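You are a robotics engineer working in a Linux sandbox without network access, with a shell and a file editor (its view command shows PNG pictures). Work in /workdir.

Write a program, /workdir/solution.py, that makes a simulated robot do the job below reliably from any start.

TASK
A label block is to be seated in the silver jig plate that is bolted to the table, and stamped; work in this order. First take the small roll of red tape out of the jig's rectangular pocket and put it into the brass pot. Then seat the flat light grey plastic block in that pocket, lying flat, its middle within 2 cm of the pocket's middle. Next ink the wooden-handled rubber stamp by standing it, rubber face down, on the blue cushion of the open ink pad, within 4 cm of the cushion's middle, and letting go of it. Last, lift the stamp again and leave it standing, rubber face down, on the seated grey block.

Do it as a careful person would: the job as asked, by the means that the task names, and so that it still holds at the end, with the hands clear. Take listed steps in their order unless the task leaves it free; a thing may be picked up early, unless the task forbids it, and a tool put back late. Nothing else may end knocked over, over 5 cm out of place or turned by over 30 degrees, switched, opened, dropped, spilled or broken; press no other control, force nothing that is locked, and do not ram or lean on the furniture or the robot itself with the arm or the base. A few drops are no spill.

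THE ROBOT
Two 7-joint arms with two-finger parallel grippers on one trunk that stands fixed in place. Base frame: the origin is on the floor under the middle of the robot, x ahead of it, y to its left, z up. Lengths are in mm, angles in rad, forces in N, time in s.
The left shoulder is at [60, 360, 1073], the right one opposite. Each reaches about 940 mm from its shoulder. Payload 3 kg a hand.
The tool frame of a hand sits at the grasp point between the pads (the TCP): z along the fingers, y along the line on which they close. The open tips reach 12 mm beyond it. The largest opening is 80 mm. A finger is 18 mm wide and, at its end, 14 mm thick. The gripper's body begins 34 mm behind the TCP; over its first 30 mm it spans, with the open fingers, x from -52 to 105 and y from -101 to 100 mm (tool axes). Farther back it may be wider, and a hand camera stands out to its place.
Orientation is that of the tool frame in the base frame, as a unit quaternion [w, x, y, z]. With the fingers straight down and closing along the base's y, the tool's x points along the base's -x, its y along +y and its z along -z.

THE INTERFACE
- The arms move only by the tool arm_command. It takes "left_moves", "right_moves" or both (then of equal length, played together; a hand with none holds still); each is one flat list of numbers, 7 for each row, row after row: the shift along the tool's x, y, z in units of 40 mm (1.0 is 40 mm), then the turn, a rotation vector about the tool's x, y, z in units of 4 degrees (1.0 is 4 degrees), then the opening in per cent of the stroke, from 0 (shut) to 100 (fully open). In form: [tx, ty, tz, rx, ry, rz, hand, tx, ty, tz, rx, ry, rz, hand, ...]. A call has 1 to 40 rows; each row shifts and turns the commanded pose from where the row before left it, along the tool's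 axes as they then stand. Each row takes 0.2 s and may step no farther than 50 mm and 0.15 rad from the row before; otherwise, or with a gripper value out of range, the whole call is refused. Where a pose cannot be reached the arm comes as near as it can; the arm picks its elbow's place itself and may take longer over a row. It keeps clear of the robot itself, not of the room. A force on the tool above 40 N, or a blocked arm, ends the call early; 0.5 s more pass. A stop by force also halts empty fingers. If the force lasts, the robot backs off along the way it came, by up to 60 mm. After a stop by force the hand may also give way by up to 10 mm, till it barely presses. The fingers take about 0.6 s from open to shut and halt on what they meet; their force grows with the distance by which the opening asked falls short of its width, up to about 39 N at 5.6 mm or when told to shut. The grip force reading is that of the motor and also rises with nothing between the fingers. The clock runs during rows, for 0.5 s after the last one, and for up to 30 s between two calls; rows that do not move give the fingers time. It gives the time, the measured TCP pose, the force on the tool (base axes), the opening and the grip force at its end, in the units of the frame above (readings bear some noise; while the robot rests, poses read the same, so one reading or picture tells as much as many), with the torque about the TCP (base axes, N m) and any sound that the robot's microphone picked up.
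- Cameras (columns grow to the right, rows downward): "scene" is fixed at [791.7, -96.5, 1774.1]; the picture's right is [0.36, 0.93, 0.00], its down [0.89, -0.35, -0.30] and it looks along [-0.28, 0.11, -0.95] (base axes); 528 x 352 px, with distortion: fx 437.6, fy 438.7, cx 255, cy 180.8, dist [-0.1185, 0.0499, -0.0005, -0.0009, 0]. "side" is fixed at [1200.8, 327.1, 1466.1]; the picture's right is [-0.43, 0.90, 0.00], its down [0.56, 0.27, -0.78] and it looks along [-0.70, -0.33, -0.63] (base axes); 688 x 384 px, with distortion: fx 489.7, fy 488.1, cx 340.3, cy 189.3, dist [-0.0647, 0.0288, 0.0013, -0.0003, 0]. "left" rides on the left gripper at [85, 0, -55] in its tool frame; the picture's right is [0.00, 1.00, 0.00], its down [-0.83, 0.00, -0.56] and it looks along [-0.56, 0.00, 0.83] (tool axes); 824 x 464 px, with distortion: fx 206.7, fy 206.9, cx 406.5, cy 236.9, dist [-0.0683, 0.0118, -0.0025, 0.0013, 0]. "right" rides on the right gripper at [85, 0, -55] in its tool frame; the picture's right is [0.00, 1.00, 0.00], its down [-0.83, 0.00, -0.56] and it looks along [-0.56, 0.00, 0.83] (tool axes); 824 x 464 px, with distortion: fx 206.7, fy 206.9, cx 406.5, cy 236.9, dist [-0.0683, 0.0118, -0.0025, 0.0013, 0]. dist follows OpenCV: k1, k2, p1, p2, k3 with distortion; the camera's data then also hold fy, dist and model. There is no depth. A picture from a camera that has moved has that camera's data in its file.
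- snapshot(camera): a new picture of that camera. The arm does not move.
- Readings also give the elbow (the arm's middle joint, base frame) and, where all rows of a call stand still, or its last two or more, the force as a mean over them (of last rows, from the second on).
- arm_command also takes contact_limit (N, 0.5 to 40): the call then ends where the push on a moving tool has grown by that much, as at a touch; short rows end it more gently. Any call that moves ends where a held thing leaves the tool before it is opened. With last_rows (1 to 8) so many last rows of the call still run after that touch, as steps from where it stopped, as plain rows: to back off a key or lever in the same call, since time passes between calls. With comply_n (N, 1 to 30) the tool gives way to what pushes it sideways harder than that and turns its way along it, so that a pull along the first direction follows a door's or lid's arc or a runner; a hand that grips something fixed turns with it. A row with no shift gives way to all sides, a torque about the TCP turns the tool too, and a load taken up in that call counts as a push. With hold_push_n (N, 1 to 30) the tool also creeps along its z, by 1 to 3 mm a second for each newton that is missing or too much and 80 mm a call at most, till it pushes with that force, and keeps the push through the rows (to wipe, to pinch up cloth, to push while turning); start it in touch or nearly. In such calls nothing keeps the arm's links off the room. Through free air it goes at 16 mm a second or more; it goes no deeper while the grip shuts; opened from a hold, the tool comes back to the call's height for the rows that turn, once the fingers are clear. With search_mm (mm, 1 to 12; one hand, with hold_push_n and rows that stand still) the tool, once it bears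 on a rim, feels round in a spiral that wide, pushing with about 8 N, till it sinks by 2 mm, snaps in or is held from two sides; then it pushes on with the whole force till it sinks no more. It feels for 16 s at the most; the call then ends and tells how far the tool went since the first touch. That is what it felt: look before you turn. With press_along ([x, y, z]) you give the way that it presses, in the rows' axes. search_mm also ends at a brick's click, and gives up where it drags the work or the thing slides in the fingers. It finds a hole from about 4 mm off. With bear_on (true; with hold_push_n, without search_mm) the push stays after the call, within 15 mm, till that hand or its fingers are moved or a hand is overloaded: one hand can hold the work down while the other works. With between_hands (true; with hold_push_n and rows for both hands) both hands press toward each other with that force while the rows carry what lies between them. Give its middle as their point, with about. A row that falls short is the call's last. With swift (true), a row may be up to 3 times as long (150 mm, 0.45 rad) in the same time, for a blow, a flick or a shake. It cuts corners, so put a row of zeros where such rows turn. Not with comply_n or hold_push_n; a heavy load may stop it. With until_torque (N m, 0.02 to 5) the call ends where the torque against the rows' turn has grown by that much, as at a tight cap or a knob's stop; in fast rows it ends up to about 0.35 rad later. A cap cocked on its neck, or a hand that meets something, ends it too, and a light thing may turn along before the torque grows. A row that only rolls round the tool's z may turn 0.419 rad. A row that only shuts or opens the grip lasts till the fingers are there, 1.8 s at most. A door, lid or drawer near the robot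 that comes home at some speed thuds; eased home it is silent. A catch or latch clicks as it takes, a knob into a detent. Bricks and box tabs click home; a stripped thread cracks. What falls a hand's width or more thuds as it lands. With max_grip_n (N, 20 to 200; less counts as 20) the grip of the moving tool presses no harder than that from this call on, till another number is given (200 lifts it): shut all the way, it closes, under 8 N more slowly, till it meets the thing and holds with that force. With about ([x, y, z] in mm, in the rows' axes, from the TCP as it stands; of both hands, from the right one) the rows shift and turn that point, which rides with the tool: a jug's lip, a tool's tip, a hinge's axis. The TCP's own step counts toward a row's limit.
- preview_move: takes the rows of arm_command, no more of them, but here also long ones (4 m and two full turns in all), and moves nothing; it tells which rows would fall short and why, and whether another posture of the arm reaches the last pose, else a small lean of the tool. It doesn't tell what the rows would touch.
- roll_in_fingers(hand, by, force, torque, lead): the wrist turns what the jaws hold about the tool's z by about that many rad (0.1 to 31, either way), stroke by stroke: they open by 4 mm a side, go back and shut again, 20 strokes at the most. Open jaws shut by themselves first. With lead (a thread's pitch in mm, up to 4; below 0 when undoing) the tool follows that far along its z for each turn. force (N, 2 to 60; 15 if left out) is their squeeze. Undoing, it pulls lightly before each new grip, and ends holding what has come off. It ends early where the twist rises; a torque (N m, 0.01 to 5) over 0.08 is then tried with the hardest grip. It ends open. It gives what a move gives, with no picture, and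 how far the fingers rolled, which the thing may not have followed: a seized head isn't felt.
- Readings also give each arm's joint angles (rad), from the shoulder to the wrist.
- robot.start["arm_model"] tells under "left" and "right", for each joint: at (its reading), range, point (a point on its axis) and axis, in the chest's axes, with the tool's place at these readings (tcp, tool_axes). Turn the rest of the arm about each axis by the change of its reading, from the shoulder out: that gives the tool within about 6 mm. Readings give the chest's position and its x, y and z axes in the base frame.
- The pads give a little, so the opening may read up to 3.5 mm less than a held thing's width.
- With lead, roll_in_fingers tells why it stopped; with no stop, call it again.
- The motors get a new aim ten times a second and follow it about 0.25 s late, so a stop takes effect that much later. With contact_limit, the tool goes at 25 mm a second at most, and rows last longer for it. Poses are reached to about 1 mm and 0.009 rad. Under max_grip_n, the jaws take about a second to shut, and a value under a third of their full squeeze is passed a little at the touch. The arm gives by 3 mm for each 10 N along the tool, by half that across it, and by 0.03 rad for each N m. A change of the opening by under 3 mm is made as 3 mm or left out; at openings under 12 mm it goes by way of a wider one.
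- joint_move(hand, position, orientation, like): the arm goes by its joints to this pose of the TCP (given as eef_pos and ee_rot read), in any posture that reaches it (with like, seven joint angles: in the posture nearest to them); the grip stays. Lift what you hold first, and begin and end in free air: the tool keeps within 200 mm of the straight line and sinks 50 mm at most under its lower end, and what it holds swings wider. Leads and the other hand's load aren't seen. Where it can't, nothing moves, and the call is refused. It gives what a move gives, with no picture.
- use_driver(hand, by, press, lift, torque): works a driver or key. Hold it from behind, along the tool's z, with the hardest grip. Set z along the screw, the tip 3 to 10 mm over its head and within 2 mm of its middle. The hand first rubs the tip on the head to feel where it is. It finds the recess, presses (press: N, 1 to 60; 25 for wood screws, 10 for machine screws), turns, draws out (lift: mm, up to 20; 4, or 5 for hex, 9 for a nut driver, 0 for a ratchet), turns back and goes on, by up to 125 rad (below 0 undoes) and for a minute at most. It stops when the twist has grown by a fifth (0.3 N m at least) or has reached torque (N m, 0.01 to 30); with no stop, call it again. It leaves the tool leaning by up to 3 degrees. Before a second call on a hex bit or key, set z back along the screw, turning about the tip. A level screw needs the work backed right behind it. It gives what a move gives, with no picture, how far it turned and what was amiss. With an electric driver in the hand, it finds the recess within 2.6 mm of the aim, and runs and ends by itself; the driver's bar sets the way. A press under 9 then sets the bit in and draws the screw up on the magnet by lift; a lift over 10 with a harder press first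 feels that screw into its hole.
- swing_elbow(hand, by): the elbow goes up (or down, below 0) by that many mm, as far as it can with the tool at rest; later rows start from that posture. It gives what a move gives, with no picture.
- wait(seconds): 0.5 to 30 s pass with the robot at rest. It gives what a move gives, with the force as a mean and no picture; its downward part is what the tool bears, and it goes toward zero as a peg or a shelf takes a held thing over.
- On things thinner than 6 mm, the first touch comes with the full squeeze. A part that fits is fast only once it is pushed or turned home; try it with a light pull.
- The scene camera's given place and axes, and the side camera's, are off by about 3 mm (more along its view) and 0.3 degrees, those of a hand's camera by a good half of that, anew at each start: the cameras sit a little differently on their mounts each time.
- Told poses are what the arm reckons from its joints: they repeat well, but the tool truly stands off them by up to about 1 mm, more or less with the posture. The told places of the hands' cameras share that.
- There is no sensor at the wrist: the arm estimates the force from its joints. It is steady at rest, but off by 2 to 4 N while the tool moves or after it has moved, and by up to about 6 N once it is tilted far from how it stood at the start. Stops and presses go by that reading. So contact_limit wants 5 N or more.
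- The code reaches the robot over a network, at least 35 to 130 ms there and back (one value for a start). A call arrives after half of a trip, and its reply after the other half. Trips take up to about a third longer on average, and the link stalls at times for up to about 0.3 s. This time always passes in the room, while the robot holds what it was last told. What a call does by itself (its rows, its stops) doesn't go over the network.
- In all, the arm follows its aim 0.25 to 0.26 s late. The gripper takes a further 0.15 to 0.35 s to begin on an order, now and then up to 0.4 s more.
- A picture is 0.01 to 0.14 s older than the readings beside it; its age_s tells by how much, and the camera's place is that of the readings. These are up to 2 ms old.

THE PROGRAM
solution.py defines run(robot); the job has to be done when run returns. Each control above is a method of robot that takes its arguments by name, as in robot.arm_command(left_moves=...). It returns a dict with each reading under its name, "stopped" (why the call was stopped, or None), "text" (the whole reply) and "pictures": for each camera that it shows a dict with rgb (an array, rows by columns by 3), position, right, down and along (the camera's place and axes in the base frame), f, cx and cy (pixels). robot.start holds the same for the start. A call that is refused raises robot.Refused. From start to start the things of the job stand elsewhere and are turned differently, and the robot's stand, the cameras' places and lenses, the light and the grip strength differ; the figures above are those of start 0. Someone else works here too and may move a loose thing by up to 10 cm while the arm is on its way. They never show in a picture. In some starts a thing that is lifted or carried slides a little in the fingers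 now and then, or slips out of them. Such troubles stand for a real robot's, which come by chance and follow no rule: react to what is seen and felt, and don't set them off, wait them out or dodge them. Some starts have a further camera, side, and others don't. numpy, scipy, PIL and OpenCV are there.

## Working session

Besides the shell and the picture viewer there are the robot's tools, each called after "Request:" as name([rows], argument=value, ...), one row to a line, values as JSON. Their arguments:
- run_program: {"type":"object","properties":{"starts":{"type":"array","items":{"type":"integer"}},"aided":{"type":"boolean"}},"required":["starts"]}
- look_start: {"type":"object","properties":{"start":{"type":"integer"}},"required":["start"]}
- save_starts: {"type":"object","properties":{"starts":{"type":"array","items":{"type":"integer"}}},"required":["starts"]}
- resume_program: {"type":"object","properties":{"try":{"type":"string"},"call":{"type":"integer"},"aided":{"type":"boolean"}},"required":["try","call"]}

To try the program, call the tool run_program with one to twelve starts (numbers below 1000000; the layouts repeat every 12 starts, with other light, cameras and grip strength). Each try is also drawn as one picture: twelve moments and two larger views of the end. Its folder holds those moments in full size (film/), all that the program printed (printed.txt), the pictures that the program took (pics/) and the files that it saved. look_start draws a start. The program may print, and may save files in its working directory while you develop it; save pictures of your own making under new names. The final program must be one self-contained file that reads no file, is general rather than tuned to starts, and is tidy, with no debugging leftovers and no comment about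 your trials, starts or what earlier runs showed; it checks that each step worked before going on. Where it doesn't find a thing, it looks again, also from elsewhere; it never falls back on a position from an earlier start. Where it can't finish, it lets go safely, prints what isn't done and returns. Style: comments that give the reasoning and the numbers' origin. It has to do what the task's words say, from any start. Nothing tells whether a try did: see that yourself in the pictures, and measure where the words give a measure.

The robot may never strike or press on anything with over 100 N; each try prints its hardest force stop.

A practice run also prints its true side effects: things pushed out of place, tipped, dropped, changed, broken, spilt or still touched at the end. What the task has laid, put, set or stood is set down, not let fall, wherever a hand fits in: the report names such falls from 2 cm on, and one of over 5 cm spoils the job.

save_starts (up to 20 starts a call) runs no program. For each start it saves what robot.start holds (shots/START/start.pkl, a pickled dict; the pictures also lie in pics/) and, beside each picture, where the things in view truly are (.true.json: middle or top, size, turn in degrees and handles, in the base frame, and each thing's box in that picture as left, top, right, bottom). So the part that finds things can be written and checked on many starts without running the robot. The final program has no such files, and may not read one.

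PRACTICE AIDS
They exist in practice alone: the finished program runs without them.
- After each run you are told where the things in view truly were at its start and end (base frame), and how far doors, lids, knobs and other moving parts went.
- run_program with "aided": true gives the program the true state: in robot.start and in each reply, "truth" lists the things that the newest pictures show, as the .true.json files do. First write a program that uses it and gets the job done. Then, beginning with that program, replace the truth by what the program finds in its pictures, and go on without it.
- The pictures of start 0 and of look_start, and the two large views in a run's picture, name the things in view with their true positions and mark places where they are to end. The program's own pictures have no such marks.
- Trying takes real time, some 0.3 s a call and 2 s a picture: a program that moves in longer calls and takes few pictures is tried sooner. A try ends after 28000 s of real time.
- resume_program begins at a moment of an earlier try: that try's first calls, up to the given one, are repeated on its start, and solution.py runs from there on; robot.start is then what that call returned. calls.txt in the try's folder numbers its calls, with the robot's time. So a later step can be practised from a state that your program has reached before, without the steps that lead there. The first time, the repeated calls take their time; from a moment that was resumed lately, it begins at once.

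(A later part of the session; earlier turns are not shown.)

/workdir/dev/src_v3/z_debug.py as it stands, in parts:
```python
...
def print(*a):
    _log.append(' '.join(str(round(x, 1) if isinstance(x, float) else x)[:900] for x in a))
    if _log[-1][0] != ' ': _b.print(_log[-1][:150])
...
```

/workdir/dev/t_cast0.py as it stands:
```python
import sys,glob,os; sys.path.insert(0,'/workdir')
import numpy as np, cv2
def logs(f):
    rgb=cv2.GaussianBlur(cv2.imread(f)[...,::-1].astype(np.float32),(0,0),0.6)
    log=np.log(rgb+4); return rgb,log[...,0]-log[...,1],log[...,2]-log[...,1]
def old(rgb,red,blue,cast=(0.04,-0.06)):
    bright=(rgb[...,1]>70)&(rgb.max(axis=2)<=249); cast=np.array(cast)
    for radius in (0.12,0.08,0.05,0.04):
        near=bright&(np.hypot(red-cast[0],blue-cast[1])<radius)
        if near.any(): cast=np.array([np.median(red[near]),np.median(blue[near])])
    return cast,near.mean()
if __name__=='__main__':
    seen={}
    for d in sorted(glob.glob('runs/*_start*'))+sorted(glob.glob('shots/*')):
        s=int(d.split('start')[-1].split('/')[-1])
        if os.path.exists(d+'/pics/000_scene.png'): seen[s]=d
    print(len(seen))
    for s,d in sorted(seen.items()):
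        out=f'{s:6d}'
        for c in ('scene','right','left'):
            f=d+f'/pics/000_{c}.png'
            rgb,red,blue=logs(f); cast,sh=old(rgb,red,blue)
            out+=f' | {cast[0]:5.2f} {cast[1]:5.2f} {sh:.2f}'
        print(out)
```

```bash
cd /workdir; cat > dev/t_cast1.py <<'E'
import sys,glob,os; sys.path.insert(0,'/workdir'); sys.path.insert(0,'/workdir/dev')
from t_cast0 import *
np.set_printoptions(precision=2,suppress=True,linewidth=200)
def mode(rgb,red,blue):
    bright=(rgb[...,1]>70)&(rgb.max(axis=2)<=249)
    e=np.arange(-0.405,0.41,0.01)
    H=np.histogram2d(red[bright],blue[bright],(e,e))[0]
    H=cv2.GaussianBlur(H,(0,0),2.5)
    i=np.unravel_index(H.argmax(),H.shape); c=np.array(i)*0.01-0.4
    g=np.stack(np.meshgrid(e[:-1]+.005,e[:-1]+.005,indexing='ij'),-1)
    H2=H*(np.linalg.norm(g-c,axis=-1)>0.09); j=np.unravel_index(H2.argmax(),H.shape)
    return c,np.array(j)*0.01-0.4-c,H2.max()/H.max()
if __name__=='__main__':
  for d in sys.argv[1:]:
    for c in ('scene','right','left'):
        fs=sorted(glob.glob(d+f'/pics/*_{c}.png'))
        m=mode(*logs(fs[0]))
        cs=np.array([old(*logs(f))[0] for f in fs])
        print(d,c,len(fs),'mode',m[0],m[1],round(m[2],2),'old0',cs[0],'dev min',(cs-cs[0]).min(0),'max',(cs-cs[0]).max(0))
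E
python3 dev/t_cast1.py runs/033_start200[1-7] runs/029_start48 runs/029_start50 runs/029_start51 runs/030_start1008
```

```text
runs/033_start2001 scene 5 mode [ 0.03 -0.01] [ 0.17 -0.04] 0.25 old0 [ 0.03 -0.01] dev min [-0. -0.] max [0. 0.]
runs/033_start2001 right 14 mode [ 0.1  -0.06] [ 0.16 -0.05] 0.12 old0 [ 0.1  -0.06] dev min [-0.   -0.02] max [0.01 0.01]
runs/033_start2001 left 12 mode [ 0.04 -0.01] [ 0.17 -0.05] 0.17 old0 [ 0.04 -0.01] dev min [-0.01 -0.01] max [0.01 0.  ]
runs/033_start2002 scene 5 mode [ 0.05 -0.1 ] [ 0.17 -0.05] 0.11 old0 [ 0.05 -0.1 ] dev min [-0. -0.] max [0. 0.]
runs/033_start2002 right 21 mode [ 0.   -0.08] [ 0.15 -0.04] 0.1 old0 [-0.   -0.08] dev min [-0.01 -0.01] max [0.   0.03]
runs/033_start2002 left 11 mode [ 0.06 -0.12] [ 0.16 -0.05] 0.15 old0 [ 0.06 -0.12] dev min [-0.   -0.01] max [0.03 0.  ]
runs/033_start2003 scene 13 mode [-0.05  0.04] [ 0.14 -0.03] 0.28 old0 [0.09 0.02] dev min [ 0. -0.] max [0.01 0.  ]
runs/033_start2003 right 3 mode [-0.01  0.  ] [ 0.17 -0.05] 0.13 old0 [-0.01  0.  ] dev min [ 0. -0.] max [0. 0.]
runs/033_start2003 left 3 mode [ 0.   -0.01] [ 0.18 -0.06] 0.28 old0 [ 0.   -0.01] dev min [-0. -0.] max [0. 0.]
runs/033_start2004 scene 5 mode [ 0.05 -0.02] [ 0.01 -0.09] 0.08 old0 [ 0.05 -0.01] dev min [-0. -0.] max [0. 0.]
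runs/033_start2004 right 8 mode [ 0.02 -0.02] [ 0.16 -0.05] 0.15 old0 [ 0.02 -0.02] dev min [-0.01 -0.01] max [0.   0.02]
runs/033_start2004 left 17 mode [ 0.03 -0.01] [ 0.15 -0.05] 0.12 old0 [ 0.03 -0.01] dev min [-0.   -0.01] max [0.   0.01]
runs/033_start2005 scene 5 mode [ 0.06 -0.08] [ 0.14 -0.03] 0.24 old0 [ 0.06 -0.08] dev min [-0.  0.] max [0. 0.]
runs/033_start2005 right 14 mode [ 0.06 -0.08] [ 0.17 -0.06] 0.08 old0 [ 0.06 -0.08] dev min [-0.02 -0.01] max [0.01 0.03]
runs/033_start2005 left 12 mode [ 0.04 -0.05] [ 0.19 -0.06] 0.19 old0 [ 0.04 -0.05] dev min [-0.   -0.02] max [0.01 0.  ]
runs/033_start2006 scene 5 mode [ 0.07 -0.07] [ 0.01 -0.09] 0.09 old0 [ 0.07 -0.07] dev min [-0. -0.] max [0. 0.]
runs/033_start2006 right 16 mode [ 0.06 -0.06] [ 0.15 -0.05] 0.1 old0 [ 0.06 -0.06] dev min [-0.01 -0.01] max [0.01 0.01]
runs/033_start2006 left 10 mode [ 0.06 -0.05] [ 0.16 -0.05] 0.11 old0 [ 0.06 -0.05] dev min [-0.   -0.02] max [0.01 0.  ]
runs/033_start2007 scene 5 mode [ 0.05 -0.07] [ 0.01 -0.09] 0.09 old0 [ 0.05 -0.07] dev min [ 0.   -0.01] max [0. 0.]
runs/033_start2007 right 20 mode [ 0.04 -0.06] [ 0.18 -0.05] 0.21 old0 [ 0.04 -0.06] dev min [-0.01 -0.03] max [0.01 0.02]
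runs/033_start2007 left 10 mode [ 0.1 -0.1] [ 0.18 -0.06] 0.42 old0 [ 0.1 -0.1] dev min [-0.   -0.01] max [0.01 0.  ]
runs/029_start48 scene 6 mode [-0.04  0.  ] [ 0.17 -0.05] 0.18 old0 [-0.04  0.01] dev min [ 0.   -0.01] max [0. 0.]
runs/029_start48 right 23 mode [ 0.03 -0.03] [ 0.17 -0.05] 0.12 old0 [ 0.03 -0.03] dev min [-0.01 -0.03] max [0.05 0.02]
runs/029_start48 left 9 mode [0.02 0.03] [ 0.19 -0.06] 0.29 old0 [0.02 0.03] dev min [-0.   -0.01] max [0.   0.01]
runs/029_start50 scene 5 mode [ 0.09 -0.14] [ 0.17 -0.05] 0.17 old0 [ 0.09 -0.14] dev min [-0. -0.] max [0. 0.]
runs/029_start50 right 20 mode [ 0.07 -0.14] [-0.01 -0.09] 0.1 old0 [ 0.07 -0.14] dev min [-0.01 -0.01] max [0.01 0.02]
runs/029_start50 left 9 mode [ 0.17 -0.18] [ 0.16 -0.07] 0.12 old0 [ 0.17 -0.18] dev min [ 0.   -0.02] max [0.01 0.  ]
runs/029_start51 scene 5 mode [-0.02  0.01] [-0.01 -0.09] 0.09 old0 [-0.02  0.01] dev min [ 0. -0.] max [0. 0.]
runs/029_start51 right 24 mode [ 0.01 -0.03] [ 0.16 -0.05] 0.13 old0 [ 0.01 -0.03] dev min [-0.01 -0.02] max [0.01 0.02]
runs/029_start51 left 4 mode [-0.01 -0.02] [ 0.17 -0.06] 0.18 old0 [-0.01 -0.02] dev min [0. 0.] max [0. 0.]
runs/030_start1008 scene 5 mode [ 0.15 -0.11] [-0.01 -0.09] 0.08 old0 [ 0.15 -0.11] dev min [-0. -0.] max [0. 0.]
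runs/030_start1008 right 18 mode [ 0.08 -0.07] [-0.07  0.08] 0.15 old0 [ 0.08 -0.07] dev min [-0.01 -0.01] max [0.   0.03]
runs/030_start1008 left 9 mode [ 0.06 -0.08] [ 0.15 -0.05] 0.1 old0 [ 0.06 -0.07] dev min [-0.   -0.01] max [0.02 0.  ]
```

```bash
cd /workdir; cat src/d_arm.py
```

```text
# ---------------------------------------------------------------- the arms
# A hand's pose is (x, y, z, yaw, pitch, roll).  With all angles 0 the fingers
# point down and the camera is on the side toward -x.  Pitch leans the fingers
# about their closing line, above 0 with the camera under; roll tips that line.

FINGERS_DOWN = np.diag([-1.0, 1.0, -1.0])
STROKE, TIP = 80.0, 12.0
CAMERA = np.array([85.0, 0.0, -55.0])


def pose_at(point, yaw, pitch=0.0, roll=0.0):
    return np.array([*point, yaw, pitch, roll], float)


def axes_of(pose):
    return turn('z', pose[3]) @ turn('y', -pose[4]) @ turn('x', -pose[5]) @ FINGERS_DOWN


def pose_of(point, axes):
    lean = axes @ FINGERS_DOWN
    return pose_at(point, bearing(lean[:, 0]), bearing((np.hypot(*lean[:2, 0]), lean[2, 0])),
                   -bearing((lean[2, 2], lean[2, 1])))


def shifted(pose, offset):
    return pose + [*offset, 0, 0, 0]


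def placed(points, pose):
    return points @ axes_of(pose).T + pose[:3]


def between(start, end, step, angle):
    """Poses from start (left out) to end, no more than a step and an angle apart."""
    change = end - start
    count = int(np.ceil(max(np.linalg.norm(change[:3]) / step, np.linalg.norm(change[3:]) / angle, 1)))
    return [start + change * (index + 1) / count for index in range(count)]


def in_hand(thing, pose):
    axes = axes_of(pose)
    return Thing(thing.name, (thing.at - pose[:3]) @ axes, axes.T @ thing.axes)


def in_room(held, pose):
    return Thing(held.name, placed(held.at, pose), axes_of(pose) @ held.axes)


def hand_for(held, at, axes):
    """The hand's pose that brings what it holds to that place and attitude."""
    hand = axes @ held.axes.T
    return pose_of(at - hand @ held.at, hand)


def finger_parts(gap):
    """Both fingers in the tool's frame: 14 mm thick at the tip, 27 at the root."""
    return [np.vstack([lattice((-9, 9), side * (gap / 2 + np.array([0, 14])), [TIP]),
                       lattice((-13, 13), side * (gap / 2 + np.array([0, 27])), [-34])])
            for side in (-1, 1)]


# The underside of the gripper, its box at the back, the camera, the flange's socket, and the wrist.
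HAND = np.vstack([lattice((-28, 0, 28), np.linspace(-101, 101, 13), (-36, -66)),
                  lattice([-53], (-30, 0, 30), (-46, -76)),
                  lattice((55, 80, 103), (-22, 0, 22), (-54, -84)),
                  lattice((-28, 0, 28), (-92, -70, 70, 92), (-92, -115, -138)),
                  lathe((50, -105), (55, -140), (85, -175), (100, -215))])


@functools.lru_cache
def hand_points(gap):
    return np.vstack([HAND, *finger_parts(gap), *[(part[:4] + part[4:]) / 2 for part in finger_parts(gap)]])


class Chain:
    """The joints of one arm, from the robot's own model of it.

    The arm places its elbow by the least change of its joints at each step.
    Doing the same here foretells where its wrist and forearm will be.
    """

    THICKNESS = 58.0  # the radius of the forearm and the wrist

    def __init__(self, start, side):
        model, chest = start['arm_model'][side], np.array(start['chest axes'])
        self.points = np.vstack([model['point'], model['tcp']]) @ chest + start['chest position']
        self.axes = np.array(model['axis']) @ chest
        self.tool = (np.array(model['tool_axes']) @ chest).T
        self.at = np.array(model['at'])
        self.low, self.high = np.array(model['range']).T
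        # Half stretched with the fingers down: the elbow straight up, then swung out to either side.
        upright = np.array([0.0, 0.3, 0.0, 1.9, 0.0, np.pi - 2.2, (self.low[6] + self.high[6]) / 2])
        pose, self.stances = self.pose(upright), [upright]
        for swing in (0.6, -0.6, 1.2, -1.2):
            joints = upright
            for _ in range(6):
                joints = self.solve(joints + swing / 6 * np.array([1, 0, -1, 0, 0, 0, 0]), pose)
            self.stances.append(joints)

    def frames(self, joints):
        """The places of the seven joints and the TCP, the joints' axes, and the tool's."""
        turns = Rotation.from_rotvec(self.axes * (joints - self.at)[:, None]).as_matrix()
        turns = np.array(list(itertools.accumulate(turns, np.matmul)))
        links = np.einsum('nij,nj->ni', turns, np.diff(self.points, axis=0))
        return (np.cumsum([self.points[0], *links], axis=0),
                np.einsum('nij,nj->ni', turns, self.axes), turns[-1] @ self.tool)

    def pose(self, joints):
        points, _, tool = self.frames(joints)
        return pose_of(points[7], tool)

    def clearance(self, joints, obstacles):
        """Of the forearm and the wrist, where the forearm bulges 70 mm along the sixth joint's axis."""
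        points, axes, tool = self.frames(joints)
        forearm = np.linspace(points[5], points[3], 5)
        balls = np.vstack([forearm, forearm[:2] + 70 * axes[5], forearm[:2] - 70 * axes[5],
                           points[7] - 207 * tool[:, 2]])
        return obstacles.clearance(balls) - self.THICKNESS

    def solve(self, joints, pose):
        """Joint angles near these for a pose nearby, or None."""
        goal = axes_of(pose)
        for _ in range(6):
            points, axes, tool = self.frames(joints)
            error = np.append((pose[:3] - points[7]) / 1000, Rotation.from_matrix(goal @ tool.T).as_rotvec())
            if np.abs(error).max() < 0.002:
                return joints
            rates = np.hstack([np.cross(axes, points[7] - points[:7]) / 1000, axes])
            joints = joints + rates @ np.linalg.solve(rates.T @ rates + 1e-5 * np.eye(6), error)
        return None

    def follow(self, joints, poses, obstacles, spare=0.0):
        """The joint angles at the end of a path that begins at these; None if on the way a joint
        comes to its stop or has to whip round, or a link comes too near to something.

        A plan keeps something to spare, so that it still holds from a slightly different posture.
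        """
        room = min(8 + 8 * spare, self.clearance(joints, obstacles) - 3)
        low, high = self.low + 0.03 + 0.09 * spare, self.high - 0.03 - 0.09 * spare
        low, high = np.minimum(low, joints - 0.02), np.maximum(high, joints + 0.02)
        for start, end in zip(poses, poses[1:]):
            for pose in between(start, end, 40.0, 10.0):
                last, joints = joints, self.solve(joints, pose)
                if (joints is None or np.abs(joints - last).max() > 0.8 - 0.3 * spare
                        or (joints < low).any() or (joints > high).any() or self.clearance(joints, obstacles) < room):
                    return None
        return joints


class Arm:
    """One arm: its reach, its rows and its camera."""

    def __init__(self, robot, side):
        self.robot, self.side, self.reading = robot, side, robot.start
        self.sign = 1 if side == 'left' else -1
        self.chain = Chain(robot.start, side)
        self.shoulder = self.chain.points[0]
        self.opening = STROKE
        self.held = None   # the thing in the fingers, in the tool's frame
        self.shunned = []  # poses that it has failed to get to
        self.mount = np.zeros(3)  # how far its camera sits from where it is said to, in the tool's frame

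    @property
    def gap(self):
        return self.reading[self.side + '_finger_gap']

    @property
    def joints(self):
        return np.array(self.reading[self.side + '_joint angles'])

    @property
    def pose(self):
        w, x, y, z = self.reading[self.side + '_ee_rot']
        return self.wound(pose_of(self.reading[self.side + '_eef_pos'],
                                  Rotation.from_quat([x, y, z, w]).as_matrix()))

    # -- what it can do

    def twist(self, pose):
        """The last joint's turn from the middle of its range, which is 164 degrees each way."""
        return wrap(pose[3] - bearing(pose[:3] - self.shoulder) + 45 * self.sign)

    def wound(self, pose):
        """The same pose, its yaw counted so that no move passes the last joint's stop."""
        middle = bearing(pose[:3] - self.shoulder) - 45 * self.sign
        return pose_at(pose[:3], middle + self.twist(pose), *pose[4:])

    def wrist(self, pose):
        """By the arm's model it lies 207 mm behind the TCP and 88 to the side, about toward the shoulder."""
        along = axes_of(pose)[:, 2]
        behind = pose[:3] - 207 * along
        side = self.shoulder - behind
        side -= along * (side @ along)
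        return behind + 88 * side / np.linalg.norm(side)

    def slack(self, pose):
        """The reach to spare: the wrist gets from 230 to 719 mm from the shoulder."""
        distance = np.linalg.norm(self.wrist(pose) - self.shoulder)
        return min(719 - distance, distance - 230)

    def posture_for(self, poses, obstacles, spare=1.0):
        """Joint angles, aloft over the first of these poses, from which the arm gets
        down to it, through the others and up again.  Or None."""
        top = self.aloft(poses[0])
        turned = np.zeros(7)
        turned[0] = np.radians(bearing(top[:3] - self.shoulder)) * self.chain.axes[0, 2]
        turned[6] = np.radians(self.twist(top)) * self.sign
        for stance in self.chain.stances:
            start = pose_at(self.chain.pose(stance + turned)[:3], top[3])
            joints = self.chain.follow(stance + turned, [start, top], obstacles)
            if joints is not None and self.chain.follow(
                    joints, [top, *poses, self.aloft(poses[-1])], obstacles, spare) is not None:
                return joints.tolist()
        return None

    def drift(self, path, obstacles):
        """How far the third joint, which swings the elbow out, is turned at the end of a path (rad)."""
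        return abs(self.chain.follow(self.joints, [self.pose, *path], obstacles)[2])

    def aloft(self, pose):
        """A pose above this one, well within reach, from which a move by the joints is safe:
        it may sink 50 mm, the hand reaches 105 lower, and all on the bench is under 925."""
        offset = pose[:3] - 207 * axes_of(pose)[:, 2] - self.shoulder
        distance = np.hypot(*offset[:2])
        shift = (np.clip(distance, 380, 640) - distance) * heading(bearing(offset))
        return shifted(pose, shift + max(1090 - pose[2], 0) * UP)

    # -- moving

    def rows(self, poses, step, angle):
        rows, last = [], self.pose
        for target in poses:
            for pose in between(last, target, step, angle):
                axes = axes_of(last)
                spin = Rotation.from_matrix(axes.T @ axes_of(pose)).as_rotvec(degrees=True)
                rows.append([*((pose - last)[:3] @ axes / 40), *(spin / 4), 100 * self.opening / STROKE])
                last = pose
        return rows

    def call(self, control, **arguments):
        try:
            return control(**arguments)
        except self.robot.Refused as refusal:
            raise Setback(f'the {self.side} arm refused: {refusal}') from refusal

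    def fail(self, pose, reason):
        self.shunned.append(pose)
        raise Setback(f'the {self.side} arm does not get through: {reason}')

    def preview(self, path):
        """Ask the robot, which also knows its own body, before setting out."""
        rows = self.rows([*path[:-1:max(len(path) // 12, 1)], path[-1]], 300.0, 45.0)
        text = self.call(self.robot.preview_move, **{self.side + '_moves': np.ravel(rows).tolist()})['text']
        if 'fall short' in text:
            self.fail(path[-1], text)

    def send(self, rows, **options):
        """Play the rows; gives the reason if they were cut short."""
        for first in range(0, len(rows), 40):
            moves = {self.side + '_moves': np.ravel(rows[first:first + 40]).tolist()}
            self.reading = self.call(self.robot.arm_command, **moves, **options)
            if self.reading['stopped']:
                break
        stopped = self.reading['stopped']
        if self.held and ('left the tool' in (stopped or '') or self.gap < 4):
            name, self.held = self.held.name, None
            raise Slip(f'the {name} slipped out of the fingers')
        return stopped

    def move(self, *poses, step=45.0, angle=7.0):
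        """Go through the poses in free air."""
        stopped = self.send(self.rows(poses, step, angle))
        miss = self.pose - poses[-1]
        if stopped or np.linalg.norm(miss[:3]) > 8 or np.abs(wrap(miss[3:])).max() > 4:
            self.fail(poses[-1], stopped or 'it fell short')

    def feel(self, pose, force=6.0):
        """Go slowly toward a pose; says whether the hand touched something on the way.  A stop comes
        0.25 s late, so the last 20 mm, where a touch is likeliest, are taken at 10 mm a second."""
        way = between(self.pose, pose, 2.0, 1.0)
        stopped = self.send(self.rows(way[1:-10:2] + way[-10:], 5.0, 2.5), contact_limit=force)
        if stopped and 'blocked' in stopped:
            self.fail(pose, stopped)
        return bool(stopped)

    def swing(self, pose, joints):
        """Go to a pose by the joints, into that posture."""
        x, y, z, w = Rotation.from_matrix(axes_of(pose)).as_quat().tolist()
        self.reading = self.call(self.robot.joint_move, hand=self.side, position=pose[:3].tolist(),
                                 orientation=[w, x, y, z], like=joints)
        if self.reading['stopped']:
            self.fail(pose, self.reading['stopped'])

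    def set_gap(self, opening):
        self.opening = opening
        self.send([[0.0] * 6 + [100 * opening / STROKE]])

    # -- looking

    def body(self):
        """Convex parts that take in the upper arm, the forearm and the hand."""
        points, ball = self.chain.frames(self.joints)[0], lathe((55, -55), (80, 0), (55, 55))
        behind = points[7] - 150 * axes_of(self.pose)[:, 2]
        return ([np.vstack([ball + start, ball + end]) for start, end in
                 ((points[0], points[3]), (points[3], points[5]), (points[5], behind))]
                + [placed(hand_points(round(self.gap)), self.pose)])

    def view(self):
        """A picture from the hand's camera, in which the hand itself counts as unseen."""
        picture = dict(self.robot.snapshot(camera=self.side)['pictures'][self.side])
        picture['position'] = picture['position'] + axes_of(self.pose) @ self.mount
        own = finger_parts(self.gap) + [lattice((-28, 15), (-101, 101), (-34, -50))]
        return View(picture, [placed(part, self.pose) for part in own])

    def calibrate(self):
        """The camera sits up to 5 mm off its told place.  Find that from the open fingers: each black
        pad meets its pale finger 9.6 mm behind its face, along a side and then across its root."""
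        corners = np.array([(9, 9.3, TIP), (9, 9.6, -3.7), (-9, 9.8, -3.7)]) + (0, self.gap / 2, 0)
        seam = np.vstack([np.linspace(start, end, 12)[2:-2] for start, end in zip(corners, corners[1:])])
        pale, black = [np.vstack([seam + (0, more, 0), (seam + (0, more, 0)) * (1, -1, 1)]) for more in (1, -1)]
        view, best = self.view(), np.zeros(3)
        for steps in (np.arange(-7.0, 7.5), np.arange(-1.0, 1.1, 0.2)):
            shifts = best + lattice(steps, steps, steps)
            outside, inside = [view.sample(view.light, placed(points - shifts[:, None], self.pose))
                               for points in (pale, black)]
            best = shifts[np.argmax((outside - inside).sum(axis=1))]
        self.mount += best

    def check_hold(self, view):
        """See how the tape or the stamp lies in the fingers now: between the flat
        pads it can slide two ways and turn about the closing line."""
        pose, held = self.pose, self.held
        expected = view.outline(in_room(held, pose).parts())
        masks = [mask for mask in patches(view, held.name) if (mask & expected).any()]
        if not masks:
            return
        patch = Patch(view, held.name, max(masks, key=lambda mask: (mask & expected).sum()))

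        def posed(change):
            out, aside, tilt = np.append(change, (0, 0))[:3]
            tilted = turn('y', tilt)
            return in_room(Thing(held.name, tilted @ held.at + [aside, 0, out], tilted @ held.axes), pose)

        # Held by its faces the tape shows only its rim, which tells no more than how far it has slid out.
        by_faces = held.name == 'tape' and abs(held.axes[1, 2]) > 0.9
        thing, _ = fit(view, patch.weight, posed, np.array([3.0] if by_faces else [3.0, 3.0, 8.0]))
        # The grip is known to 2 mm, as well as this fit, so only a plainly better pose replaces it.
        # Glare can hide a part of the thing, so some of it has to show where it was not expected.
        stray = (patch.mask & ~grown(expected, 3)).sum() / patch.mask.sum()
        if stray > 0.005 and patch.overlap(thing) > max(patch.overlap(in_room(held, pose)) + 0.05, 0.87):
            self.held = in_hand(thing, pose)
```

```bash
cd /workdir; cat src/e_plan.py; sed -n 285,318p src/f_job.py
```

```text
# ---------------------------------------------------------------- planning

HOVER = 60.0  # the hand looks once more from this far above a grip
# How far from the shoulder they can be delivered: into the pot the hand has to be upright, with the stamp it may lean.
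REACH = {'tape': 800.0, 'stamp': 880.0}


def cost_of(option):
    return option[0]


def strain(arm, pose, points, obstacles):
    """How awkward a pose is, or None where it is out of reach or in something's way."""
    slack, twist = min(arm.slack(pose), arm.slack(shifted(pose, HOVER * UP))), abs(arm.twist(pose))
    if slack < 5 or twist > 152:
        return None
    wrist = arm.wrist(pose)  # with its bulge it takes 80 mm
    clearance = min(obstacles.clearance(placed(points, pose)),
                    obstacles.clearance(wrist[None]) - 80, wrist[2] - TABLE - 80)
    failures = sum(apart(pose, other) < 40 and np.abs(wrap(pose - other)[3:]).max() < 25 for other in arm.shunned)
    if clearance < obstacles.margin or failures > 2:
        return None
    return max(35 - slack, 0) + 0.14 * max(30 - clearance, 0) ** 2 + 0.3 * max(twist - 110, 0) + 60 * failures


def stretch(arm, point, limit):
    """The cost of reaching out near to a limit, or beyond it."""
    distance = apart(arm.shoulder, point)
    return 0.1 * max(distance - limit + 100, 0) + 100 * (distance > limit)


def effort(start, end):
    """The cost of a move, on the scale of `strain`."""
    change = np.abs(end - start)
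    return 0.02 * np.linalg.norm(change[:3]) + 0.05 * change[3] + 0.1 * change[4:].sum()


def ranked(arm, start, options, gap, obstacles, spread=15.0):
    """The possible ones of (cost, pose, note), cheapest first, with the move from
    start and their strain added; those dearer than the best by the spread are left out."""
    options = [(cost, arm.wound(pose), note) for cost, pose, note in options]
    options = sorted(((cost + effort(start, pose), pose, note) for cost, pose, note in options), key=cost_of)
    result, best = [], np.inf
    for cost, pose, note in options:
        if cost > best + spread:
            break
        extra = strain(arm, pose, hand_points(gap), obstacles)
        if extra is not None:
            result.append((cost + extra, pose, note))
            best = min(best, cost + extra)
    return sorted(result, key=cost_of)


def taut(heights):
    """The lowest string that passes over all these heights."""
    heights, index = np.array(heights), np.arange(len(heights))
    for first, last in itertools.combinations(index, 2):
        span = index[first:last + 1]
        heights[span] = np.maximum(heights[span], np.interp(span, (first, last), heights[[first, last]]))
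    return heights


def paths(arm, bench, goal):
    """Ways to a pose over or round what stands between, the best first.

    A load is carried low, so that it takes no harm if it slips, and over the bench.
    """
    start, held, points = arm.pose, arm.held, hand_points(round(arm.gap))
    obstacles = bench.obstacles(but=[held.name] if held else [], with_top=True)
    margin, detours = 25.0, [0]
    if held:
        points = np.vstack([points, *held.parts()])
        margin, detours = 15.0, [0, 50, -50, 100, -100, 160, -160]
    across = heading(bearing(goal - start) + 90)
    found = []
    for detour in detours:
        via = shifted((start + goal) / 2, detour * across)
        if detour and on_map(bench.inside, placed(held.at, via)) < 50:
            continue
        path = np.array([start, *between(start, via, 25.0, 7.0), *between(via, goal, 25.0, 7.0)])
        needed = np.array([pose[2] + obstacles.lift(placed(points, pose), margin) for pose in path])
        needed = np.max([needed, np.append(needed[1:], 0), np.append(0, needed[:-1])], axis=0)
        needed[[0, -1]] = np.maximum(needed[[0, -1]], (start[2], goal[2]))
        path[:, 2] = taut(np.maximum(needed, TABLE))
        found.append((3 * path[:, 2].mean() + 0.4 * (apart(start, via) + apart(via, goal)), [*path, goal]))
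    return [path for _, path in sorted(found, key=cost_of)]


def route(arm, bench, poses, spare=0.0):
    """The best way to the first of these poses that the arm can take from its present
    posture, so that it also gets through the others and up again.  Or None."""
    obstacles, beyond = bench.all_round(), [*poses[1:], arm.aloft(poses[-1])]
    return next((path for path in paths(arm, bench, poses[0])
                 if arm.chain.follow(arm.joints, [arm.pose, *path, *beyond], obstacles, spare) is not None), None)


YAWS = range(0, 360, 15)


def tips_below(pitch):
    """How far the fingers' lowest corners are under the TCP."""
    return TIP * math.cos(math.radians(pitch)) + 9 * math.sin(math.radians(abs(pitch)))


# Each of these yields (cost, the hand's pose, the thing as it would lie in the hand).


def grip_about(thing, point, yaw, pitch, depth):
    """A grip with the pads about a point and the fingers' lowest corners that deep under it."""
    pose = pose_at(point + (tips_below(pitch) - depth) * UP - 0.1 * pitch * heading(yaw), yaw, pitch)
    return pose, in_hand(thing, pose)


def grips_on_flat_tape(tape):
    """From outside, leaning by 30 degrees, so that a quarter turn stands it on edge with
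    the hand still off the bench.  The fingers' lowest corners stay 6 mm above its underside."""
    for yaw in YAWS:
        yield 0.0, *grip_about(Thing('tape', tape.at, turn('z', yaw)), tape.at, yaw, 30, 3.0)


def grips_on_standing_tape(tape):
    """By its faces, near the top of its wall: so it reaches the pot's floor while the
    gripper's body is still above the rim.  The ring is round, so any lean gives the same hold."""
    held = Thing('tape', (0, 0, 26), turn('x', 90))
    for side, pitch in itertools.product((90, -90), (0, 15, -15, 30, -30)):
        pose = pose_at(tape.at, bearing(tape.axes[:, 2]) + side, pitch)
        yield 0.2 * abs(pitch), shifted(pose, -axes_of(pose) @ held.at), held


def grips_on_standing_stamp(stamp):
    """By the round knob, from any side; leaning the hand adds up to 105 mm of reach."""
    for yaw, pitch in itertools.product(YAWS, (0, 15, -15, 30, -30, 45, -45, -55)):
        pose = pose_at(stamp.at + (KNOB - 2) * UP, yaw, pitch)
        yield 0.3 * abs(pitch), pose, in_hand(stamp, pose)


def grips_askew_on_stamp(stamp):
    """The same with the closing line tipped too, which turns the wide gripper edgewise to a
    tall neighbour.  Up to 25 degrees both pads still meet the knob, above its neck."""
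    for yaw, pitch, roll in itertools.product(YAWS, (0, 15, -15, 30, -30, 45, -45), (12, -12, 25, -25)):
        pose = pose_at(stamp.at + (KNOB - 2) * UP, yaw, pitch, roll)
        yield 0.3 * abs(pitch) + 0.6 * abs(roll), pose, in_hand(stamp, pose)


def grips_on_lying_stamp(stamp):
    """By the knob, from its end, leaning so that a quarter turn stands it up."""
    knob = stamp.at + KNOB * stamp.axes[:, 2]
    for (side, pitch), skew in itertools.product(((0, -35), (0, -45), (0, -55), (180, 35)), (0, 20, -20)):
        yaw = bearing(stamp.axes[:, 2]) + side + skew
        yield 0.5 * (abs(pitch + 45) + abs(skew)), *grip_about(stamp, knob, yaw, pitch, 9.0)


def grips_anyhow(thing):
    """Any hold that will do to carry the tape or the fallen stamp out of a bad place, lying as it lies."""
    axis = bearing(thing.axes[:, 2])
    if thing.name == 'tape':
        holds = [(0, (0, 0, 0), YAWS if thing.upright else (axis, axis + 180))]
    else:  # the knob; the base by its length or its width; the base by its thickness, beside the neck
        holds = [(0, (0, 0, KNOB), np.add.outer((axis, axis + 180), (0, 20, -20)).ravel())]
        holds += [(10 + 5 * across, (x, 0, 8.5), bearing(thing.axes[:, across]) + np.array([90, -90]))
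                  for x, across in ((0, 0), (22, 1), (-22, 1), (22, 2), (-22, 2))
                  if abs(thing.axes[2, across]) < 0.1 and x * thing.axes[2, 0] > -5]
    for cost, point, yaws in holds:
        for yaw, pitch in itertools.product(yaws, (30, 15, 0, -15, -30, -45)):
            yield cost + 0.2 * abs(pitch), *grip_about(thing, thing.at + thing.axes @ point, yaw, pitch,
                                                       3.0 if thing.upright else 9.0)


# Each of these yields (cost, the hand's pose with the thing set down, None).

def places_on_edge(held, rests):
    """The tape on edge.  The closing line stays level, and a tilt in the fingers is undone."""
    tilt = np.degrees(np.arctan2(-held.axes[0, 2], -held.axes[2, 2]))  # 30 as gripped flat
    side, pitches = (0, [wrap(tilt - 90, 180)]) if abs(held.axes[1, 2]) < 0.5 else (90, [0, 15, 30])
    for (cost, rest), pitch in itertools.product(rests, pitches):
        pose = pose_at(rest.at, bearing(rest.axes[:, 2]) + side, max(pitch, -64))
        yield cost + 0.2 * max(pitch, 0), shifted(pose, -axes_of(pose) @ held.at), None


def places_in_pot(held, pot):
    """The fingers' roots have 5 mm of room in the mouth, so the hand may lean but little."""
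    for yaw, pitch in itertools.product(YAWS, (0, 6, -6, 12, -12)):
        pose = pose_at(pot.at + (POT_FLOOR + TAPE_RADIUS) * UP, yaw, pitch)
        yield 2.0 * abs(pitch), shifted(pose, -axes_of(pose) @ held.at), None


def places_on_face(held, base, size):
    """The stamp on the cushion or the block, its whole rubber 4 mm in from the face's edges."""
    top = base.at + size[2] * UP
    for angle in (0, 10, -10, 20, -20, 30, -30, 45, -45, 60, -60, 90):
        reach = np.abs(turn('z', angle)[:2, :2]) @ (31, 16)
        room = np.array(size[:2]) / 2 - reach - 4
        if room.min() < 0:
            continue
        for flip, along, across in itertools.product((0, 180), (0, 1, -1), (0, 1, -1)):
            offset = np.minimum(room, (18, 10)) * (along, across)
            at = top + base.axes @ [*offset, 0]
            yield (0.25 * abs(angle) + 1.2 * np.linalg.norm(offset),
                   hand_for(held, at, turn('z', base.yaw + angle + flip)), None)


def places_on_bench(held, spots):
    for (cost, spot), yaw in itertools.product(spots, range(0, 360, 30)):
        yield cost, hand_for(held, spot, turn('z', yaw)), None


def places_like(held, rests):
    for cost, rest in rests:
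        yield cost, hand_for(held, rest.at, rest.axes), None


def views_from_above(point):
    """The camera at a point; straight under it, it sees no side faces of what lies there.
    It looks 34 degrees toward the fingers, so the hand leans the other way."""
    for yaw in range(0, 360, 30):
        pose = pose_at(point, yaw, -18)
        yield 0.0, shifted(pose, -axes_of(pose) @ CAMERA), None


def presses_on(block, spot, angles):
    """Both fingertips on the block about a spot, as far apart as it has room for."""
    for angle, pitch in itertools.product(angles, (0, 15, -15, 30, -30)):
        room = np.array(BLOCK[:2]) / 2 - np.abs(spot) - 12
        gap = min(2 * np.min(room / np.maximum(np.abs(heading(angle + 90)[:2]), 0.01)) - 14, 72)
        at = block.at + block.axes @ [*spot, 0] + (BLOCK[2] + tips_below(pitch)) * UP
        yield 0.2 * (72 - gap) + 0.5 * abs(pitch) + 3 * (pitch < 0), pose_at(at, block.yaw + angle, pitch), round(gap)


class Scoop:
    """The hand as it holds the block by its faces.

    Its fingers point along a heading and slope down; `side` says whether its
    camera is to their left (1) or their right (-1).
    """

    OVERHANG = 26.0  # of the block's 80 mm: its middle stays 14 mm on the bench
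    BITE = 19.0      # how far the lower finger reaches under it, 7 mm short of the bench

    def __init__(self, arm, side, forward, slope):
        self.arm, self.side, self.forward = arm, side, heading(forward)
        self.angles = (forward - 90 * side, 0.0, -(90 - slope) * side)
        self.along = self.forward * np.cos(np.radians(slope)) - UP * np.sin(np.radians(slope))
        self.above = self.forward * np.sin(np.radians(slope)) + UP * np.cos(np.radians(slope))

    def with_tip(self, point, gap):
        """The pose that has the lower fingertip's inner edge at a point."""
        return self.arm.wound(pose_at(point - TIP * self.along + gap / 2 * self.above, *self.angles))

    def with_far_edge(self, point):
        """The pose that has the held block's lower far edge at a point."""
        return self.with_tip(point - (BLOCK[1] - self.BITE) * self.along, BLOCK[2])

    def taking(self, middle):
        """The way to a block at the edge with the jaws 40 mm open: down beside the bench, in
        with the lower tip 14 mm under the block, up till that tips it, and away with it."""
        far_edge = middle + BLOCK[1] / 2 * self.forward
        under = self.with_tip(far_edge - (BLOCK[1] - self.BITE) * self.forward - 14 * UP, 40.0)
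        before, grip = shifted(under, -35 * self.along), self.with_far_edge(far_edge)
        return [shifted(before, 50 * UP - 10 * self.forward), shifted(before, -10 * self.forward), before,
                under, grip, shifted(grip, 25 * UP + 30 * self.forward)]

    def laying(self, middle):
        """The way to lay the block: down on its far edge; then, with the jaws 48 mm open, the
        lower fingertip lets the near edge down along an arc, and is drawn out from under it."""
        far_edge = middle + BLOCK[1] / 2 * self.forward
        down = self.with_far_edge(far_edge)
        arc = [self.with_tip(far_edge + reach * (np.sin(slope) * UP - np.cos(slope) * self.forward), 48.0)
               for slope, reach in zip(np.radians([30, 20, 13, 11]), (66, 70, 74, 78))]
        return [shifted(down, 25 * UP), down, *arc, shifted(arc[-1], -18 * self.forward),
                shifted(arc[-1], 60 * UP - 28 * self.forward)]


def grip_width(held):
    if held.name == 'tape':
        return TAPE_WIDTH if abs(held.axes[1, 2]) > 0.5 else 2 * TAPE_RADIUS
    if held.name == 'stamp':  # by its base or by its knob
        return np.abs(held.axes[1]) @ (62, 32, 17) if np.linalg.norm(held.at) < 40 else 30.0
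    return BLOCK[2]


def opening_for(held):
    """The opening with which the fingers come to a thing and leave it."""
    return min(round(grip_width(held)) + 30, STROKE)

        arm.set_gap(arm.gap + 7 if 'pot' in target else opening_for(held))
        arm.move(shifted(arm.pose, max(height, HOVER) * UP), step=15.0)

    # -- the block

    def ways_to_lay(self, rest, forwards):
        """(cost, hand, poses, rest) for laying the block to rest there, the fingers pointing one of these ways.

        A slope of 45 degrees lets it down most gently; the wrist's stop or the bench may ask for more.
        """
        obstacles = self.bench.obstacles(but=['block'], with_top=True)
        for arm, side, forward, slope in itertools.product(self.arms, (1, -1), forwards, (45, 54, 62)):
            hand = Scoop(arm, side, forward, slope)
            # The pocket is 4 mm wider than the block: its far edge goes down 3.5 mm from the wall.
            poses = hand.laying(rest.at - 1.5 * hand.forward)
            if (arm.slack(poses[0]) > 0 and min(obstacles.clearance(placed(HAND, pose)) for pose in poses) > 5
                    and arm.posture_for(poses, obstacles)):
                yield (abs(forward - forwards[0]) / 6 + slope - 45 + 10 * (side != arm.sign)
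                       + max(40 - arm.slack(poses[0]), 0)), hand, poses, rest

    def ways_for_block(self, edge):
        """Lists of ways to lay the block, the best first.  It goes into the pocket, from before the jig or from
        behind it; failing that, to a bare place by the edge, 30 mm in, from which it can be taken anew."""
        block, inward = self.things['block'], self.bench.inward
        forward = inward + wrap(self.things['jig'].yaw + 90 - inward, 180)
        ways = list(self.ways_to_lay(self.pocket(block), (forward, forward + 180)))
        yield ways
        obstacles = self.bench.obstacles(but=['block'])
        for goal in edge[::4]:
            rest = Thing('block', goal.at + (Scoop.OVERHANG + 30) * heading(inward), goal.axes, 15.0)
            if (obstacles.clearance(np.vstack(goal.parts() + rest.parts())) > 20
                    and next(self.ways_to_take([(0.0, goal, goal)], ways), None)):
                yield list(self.ways_to_lay(rest, [inward]))
```

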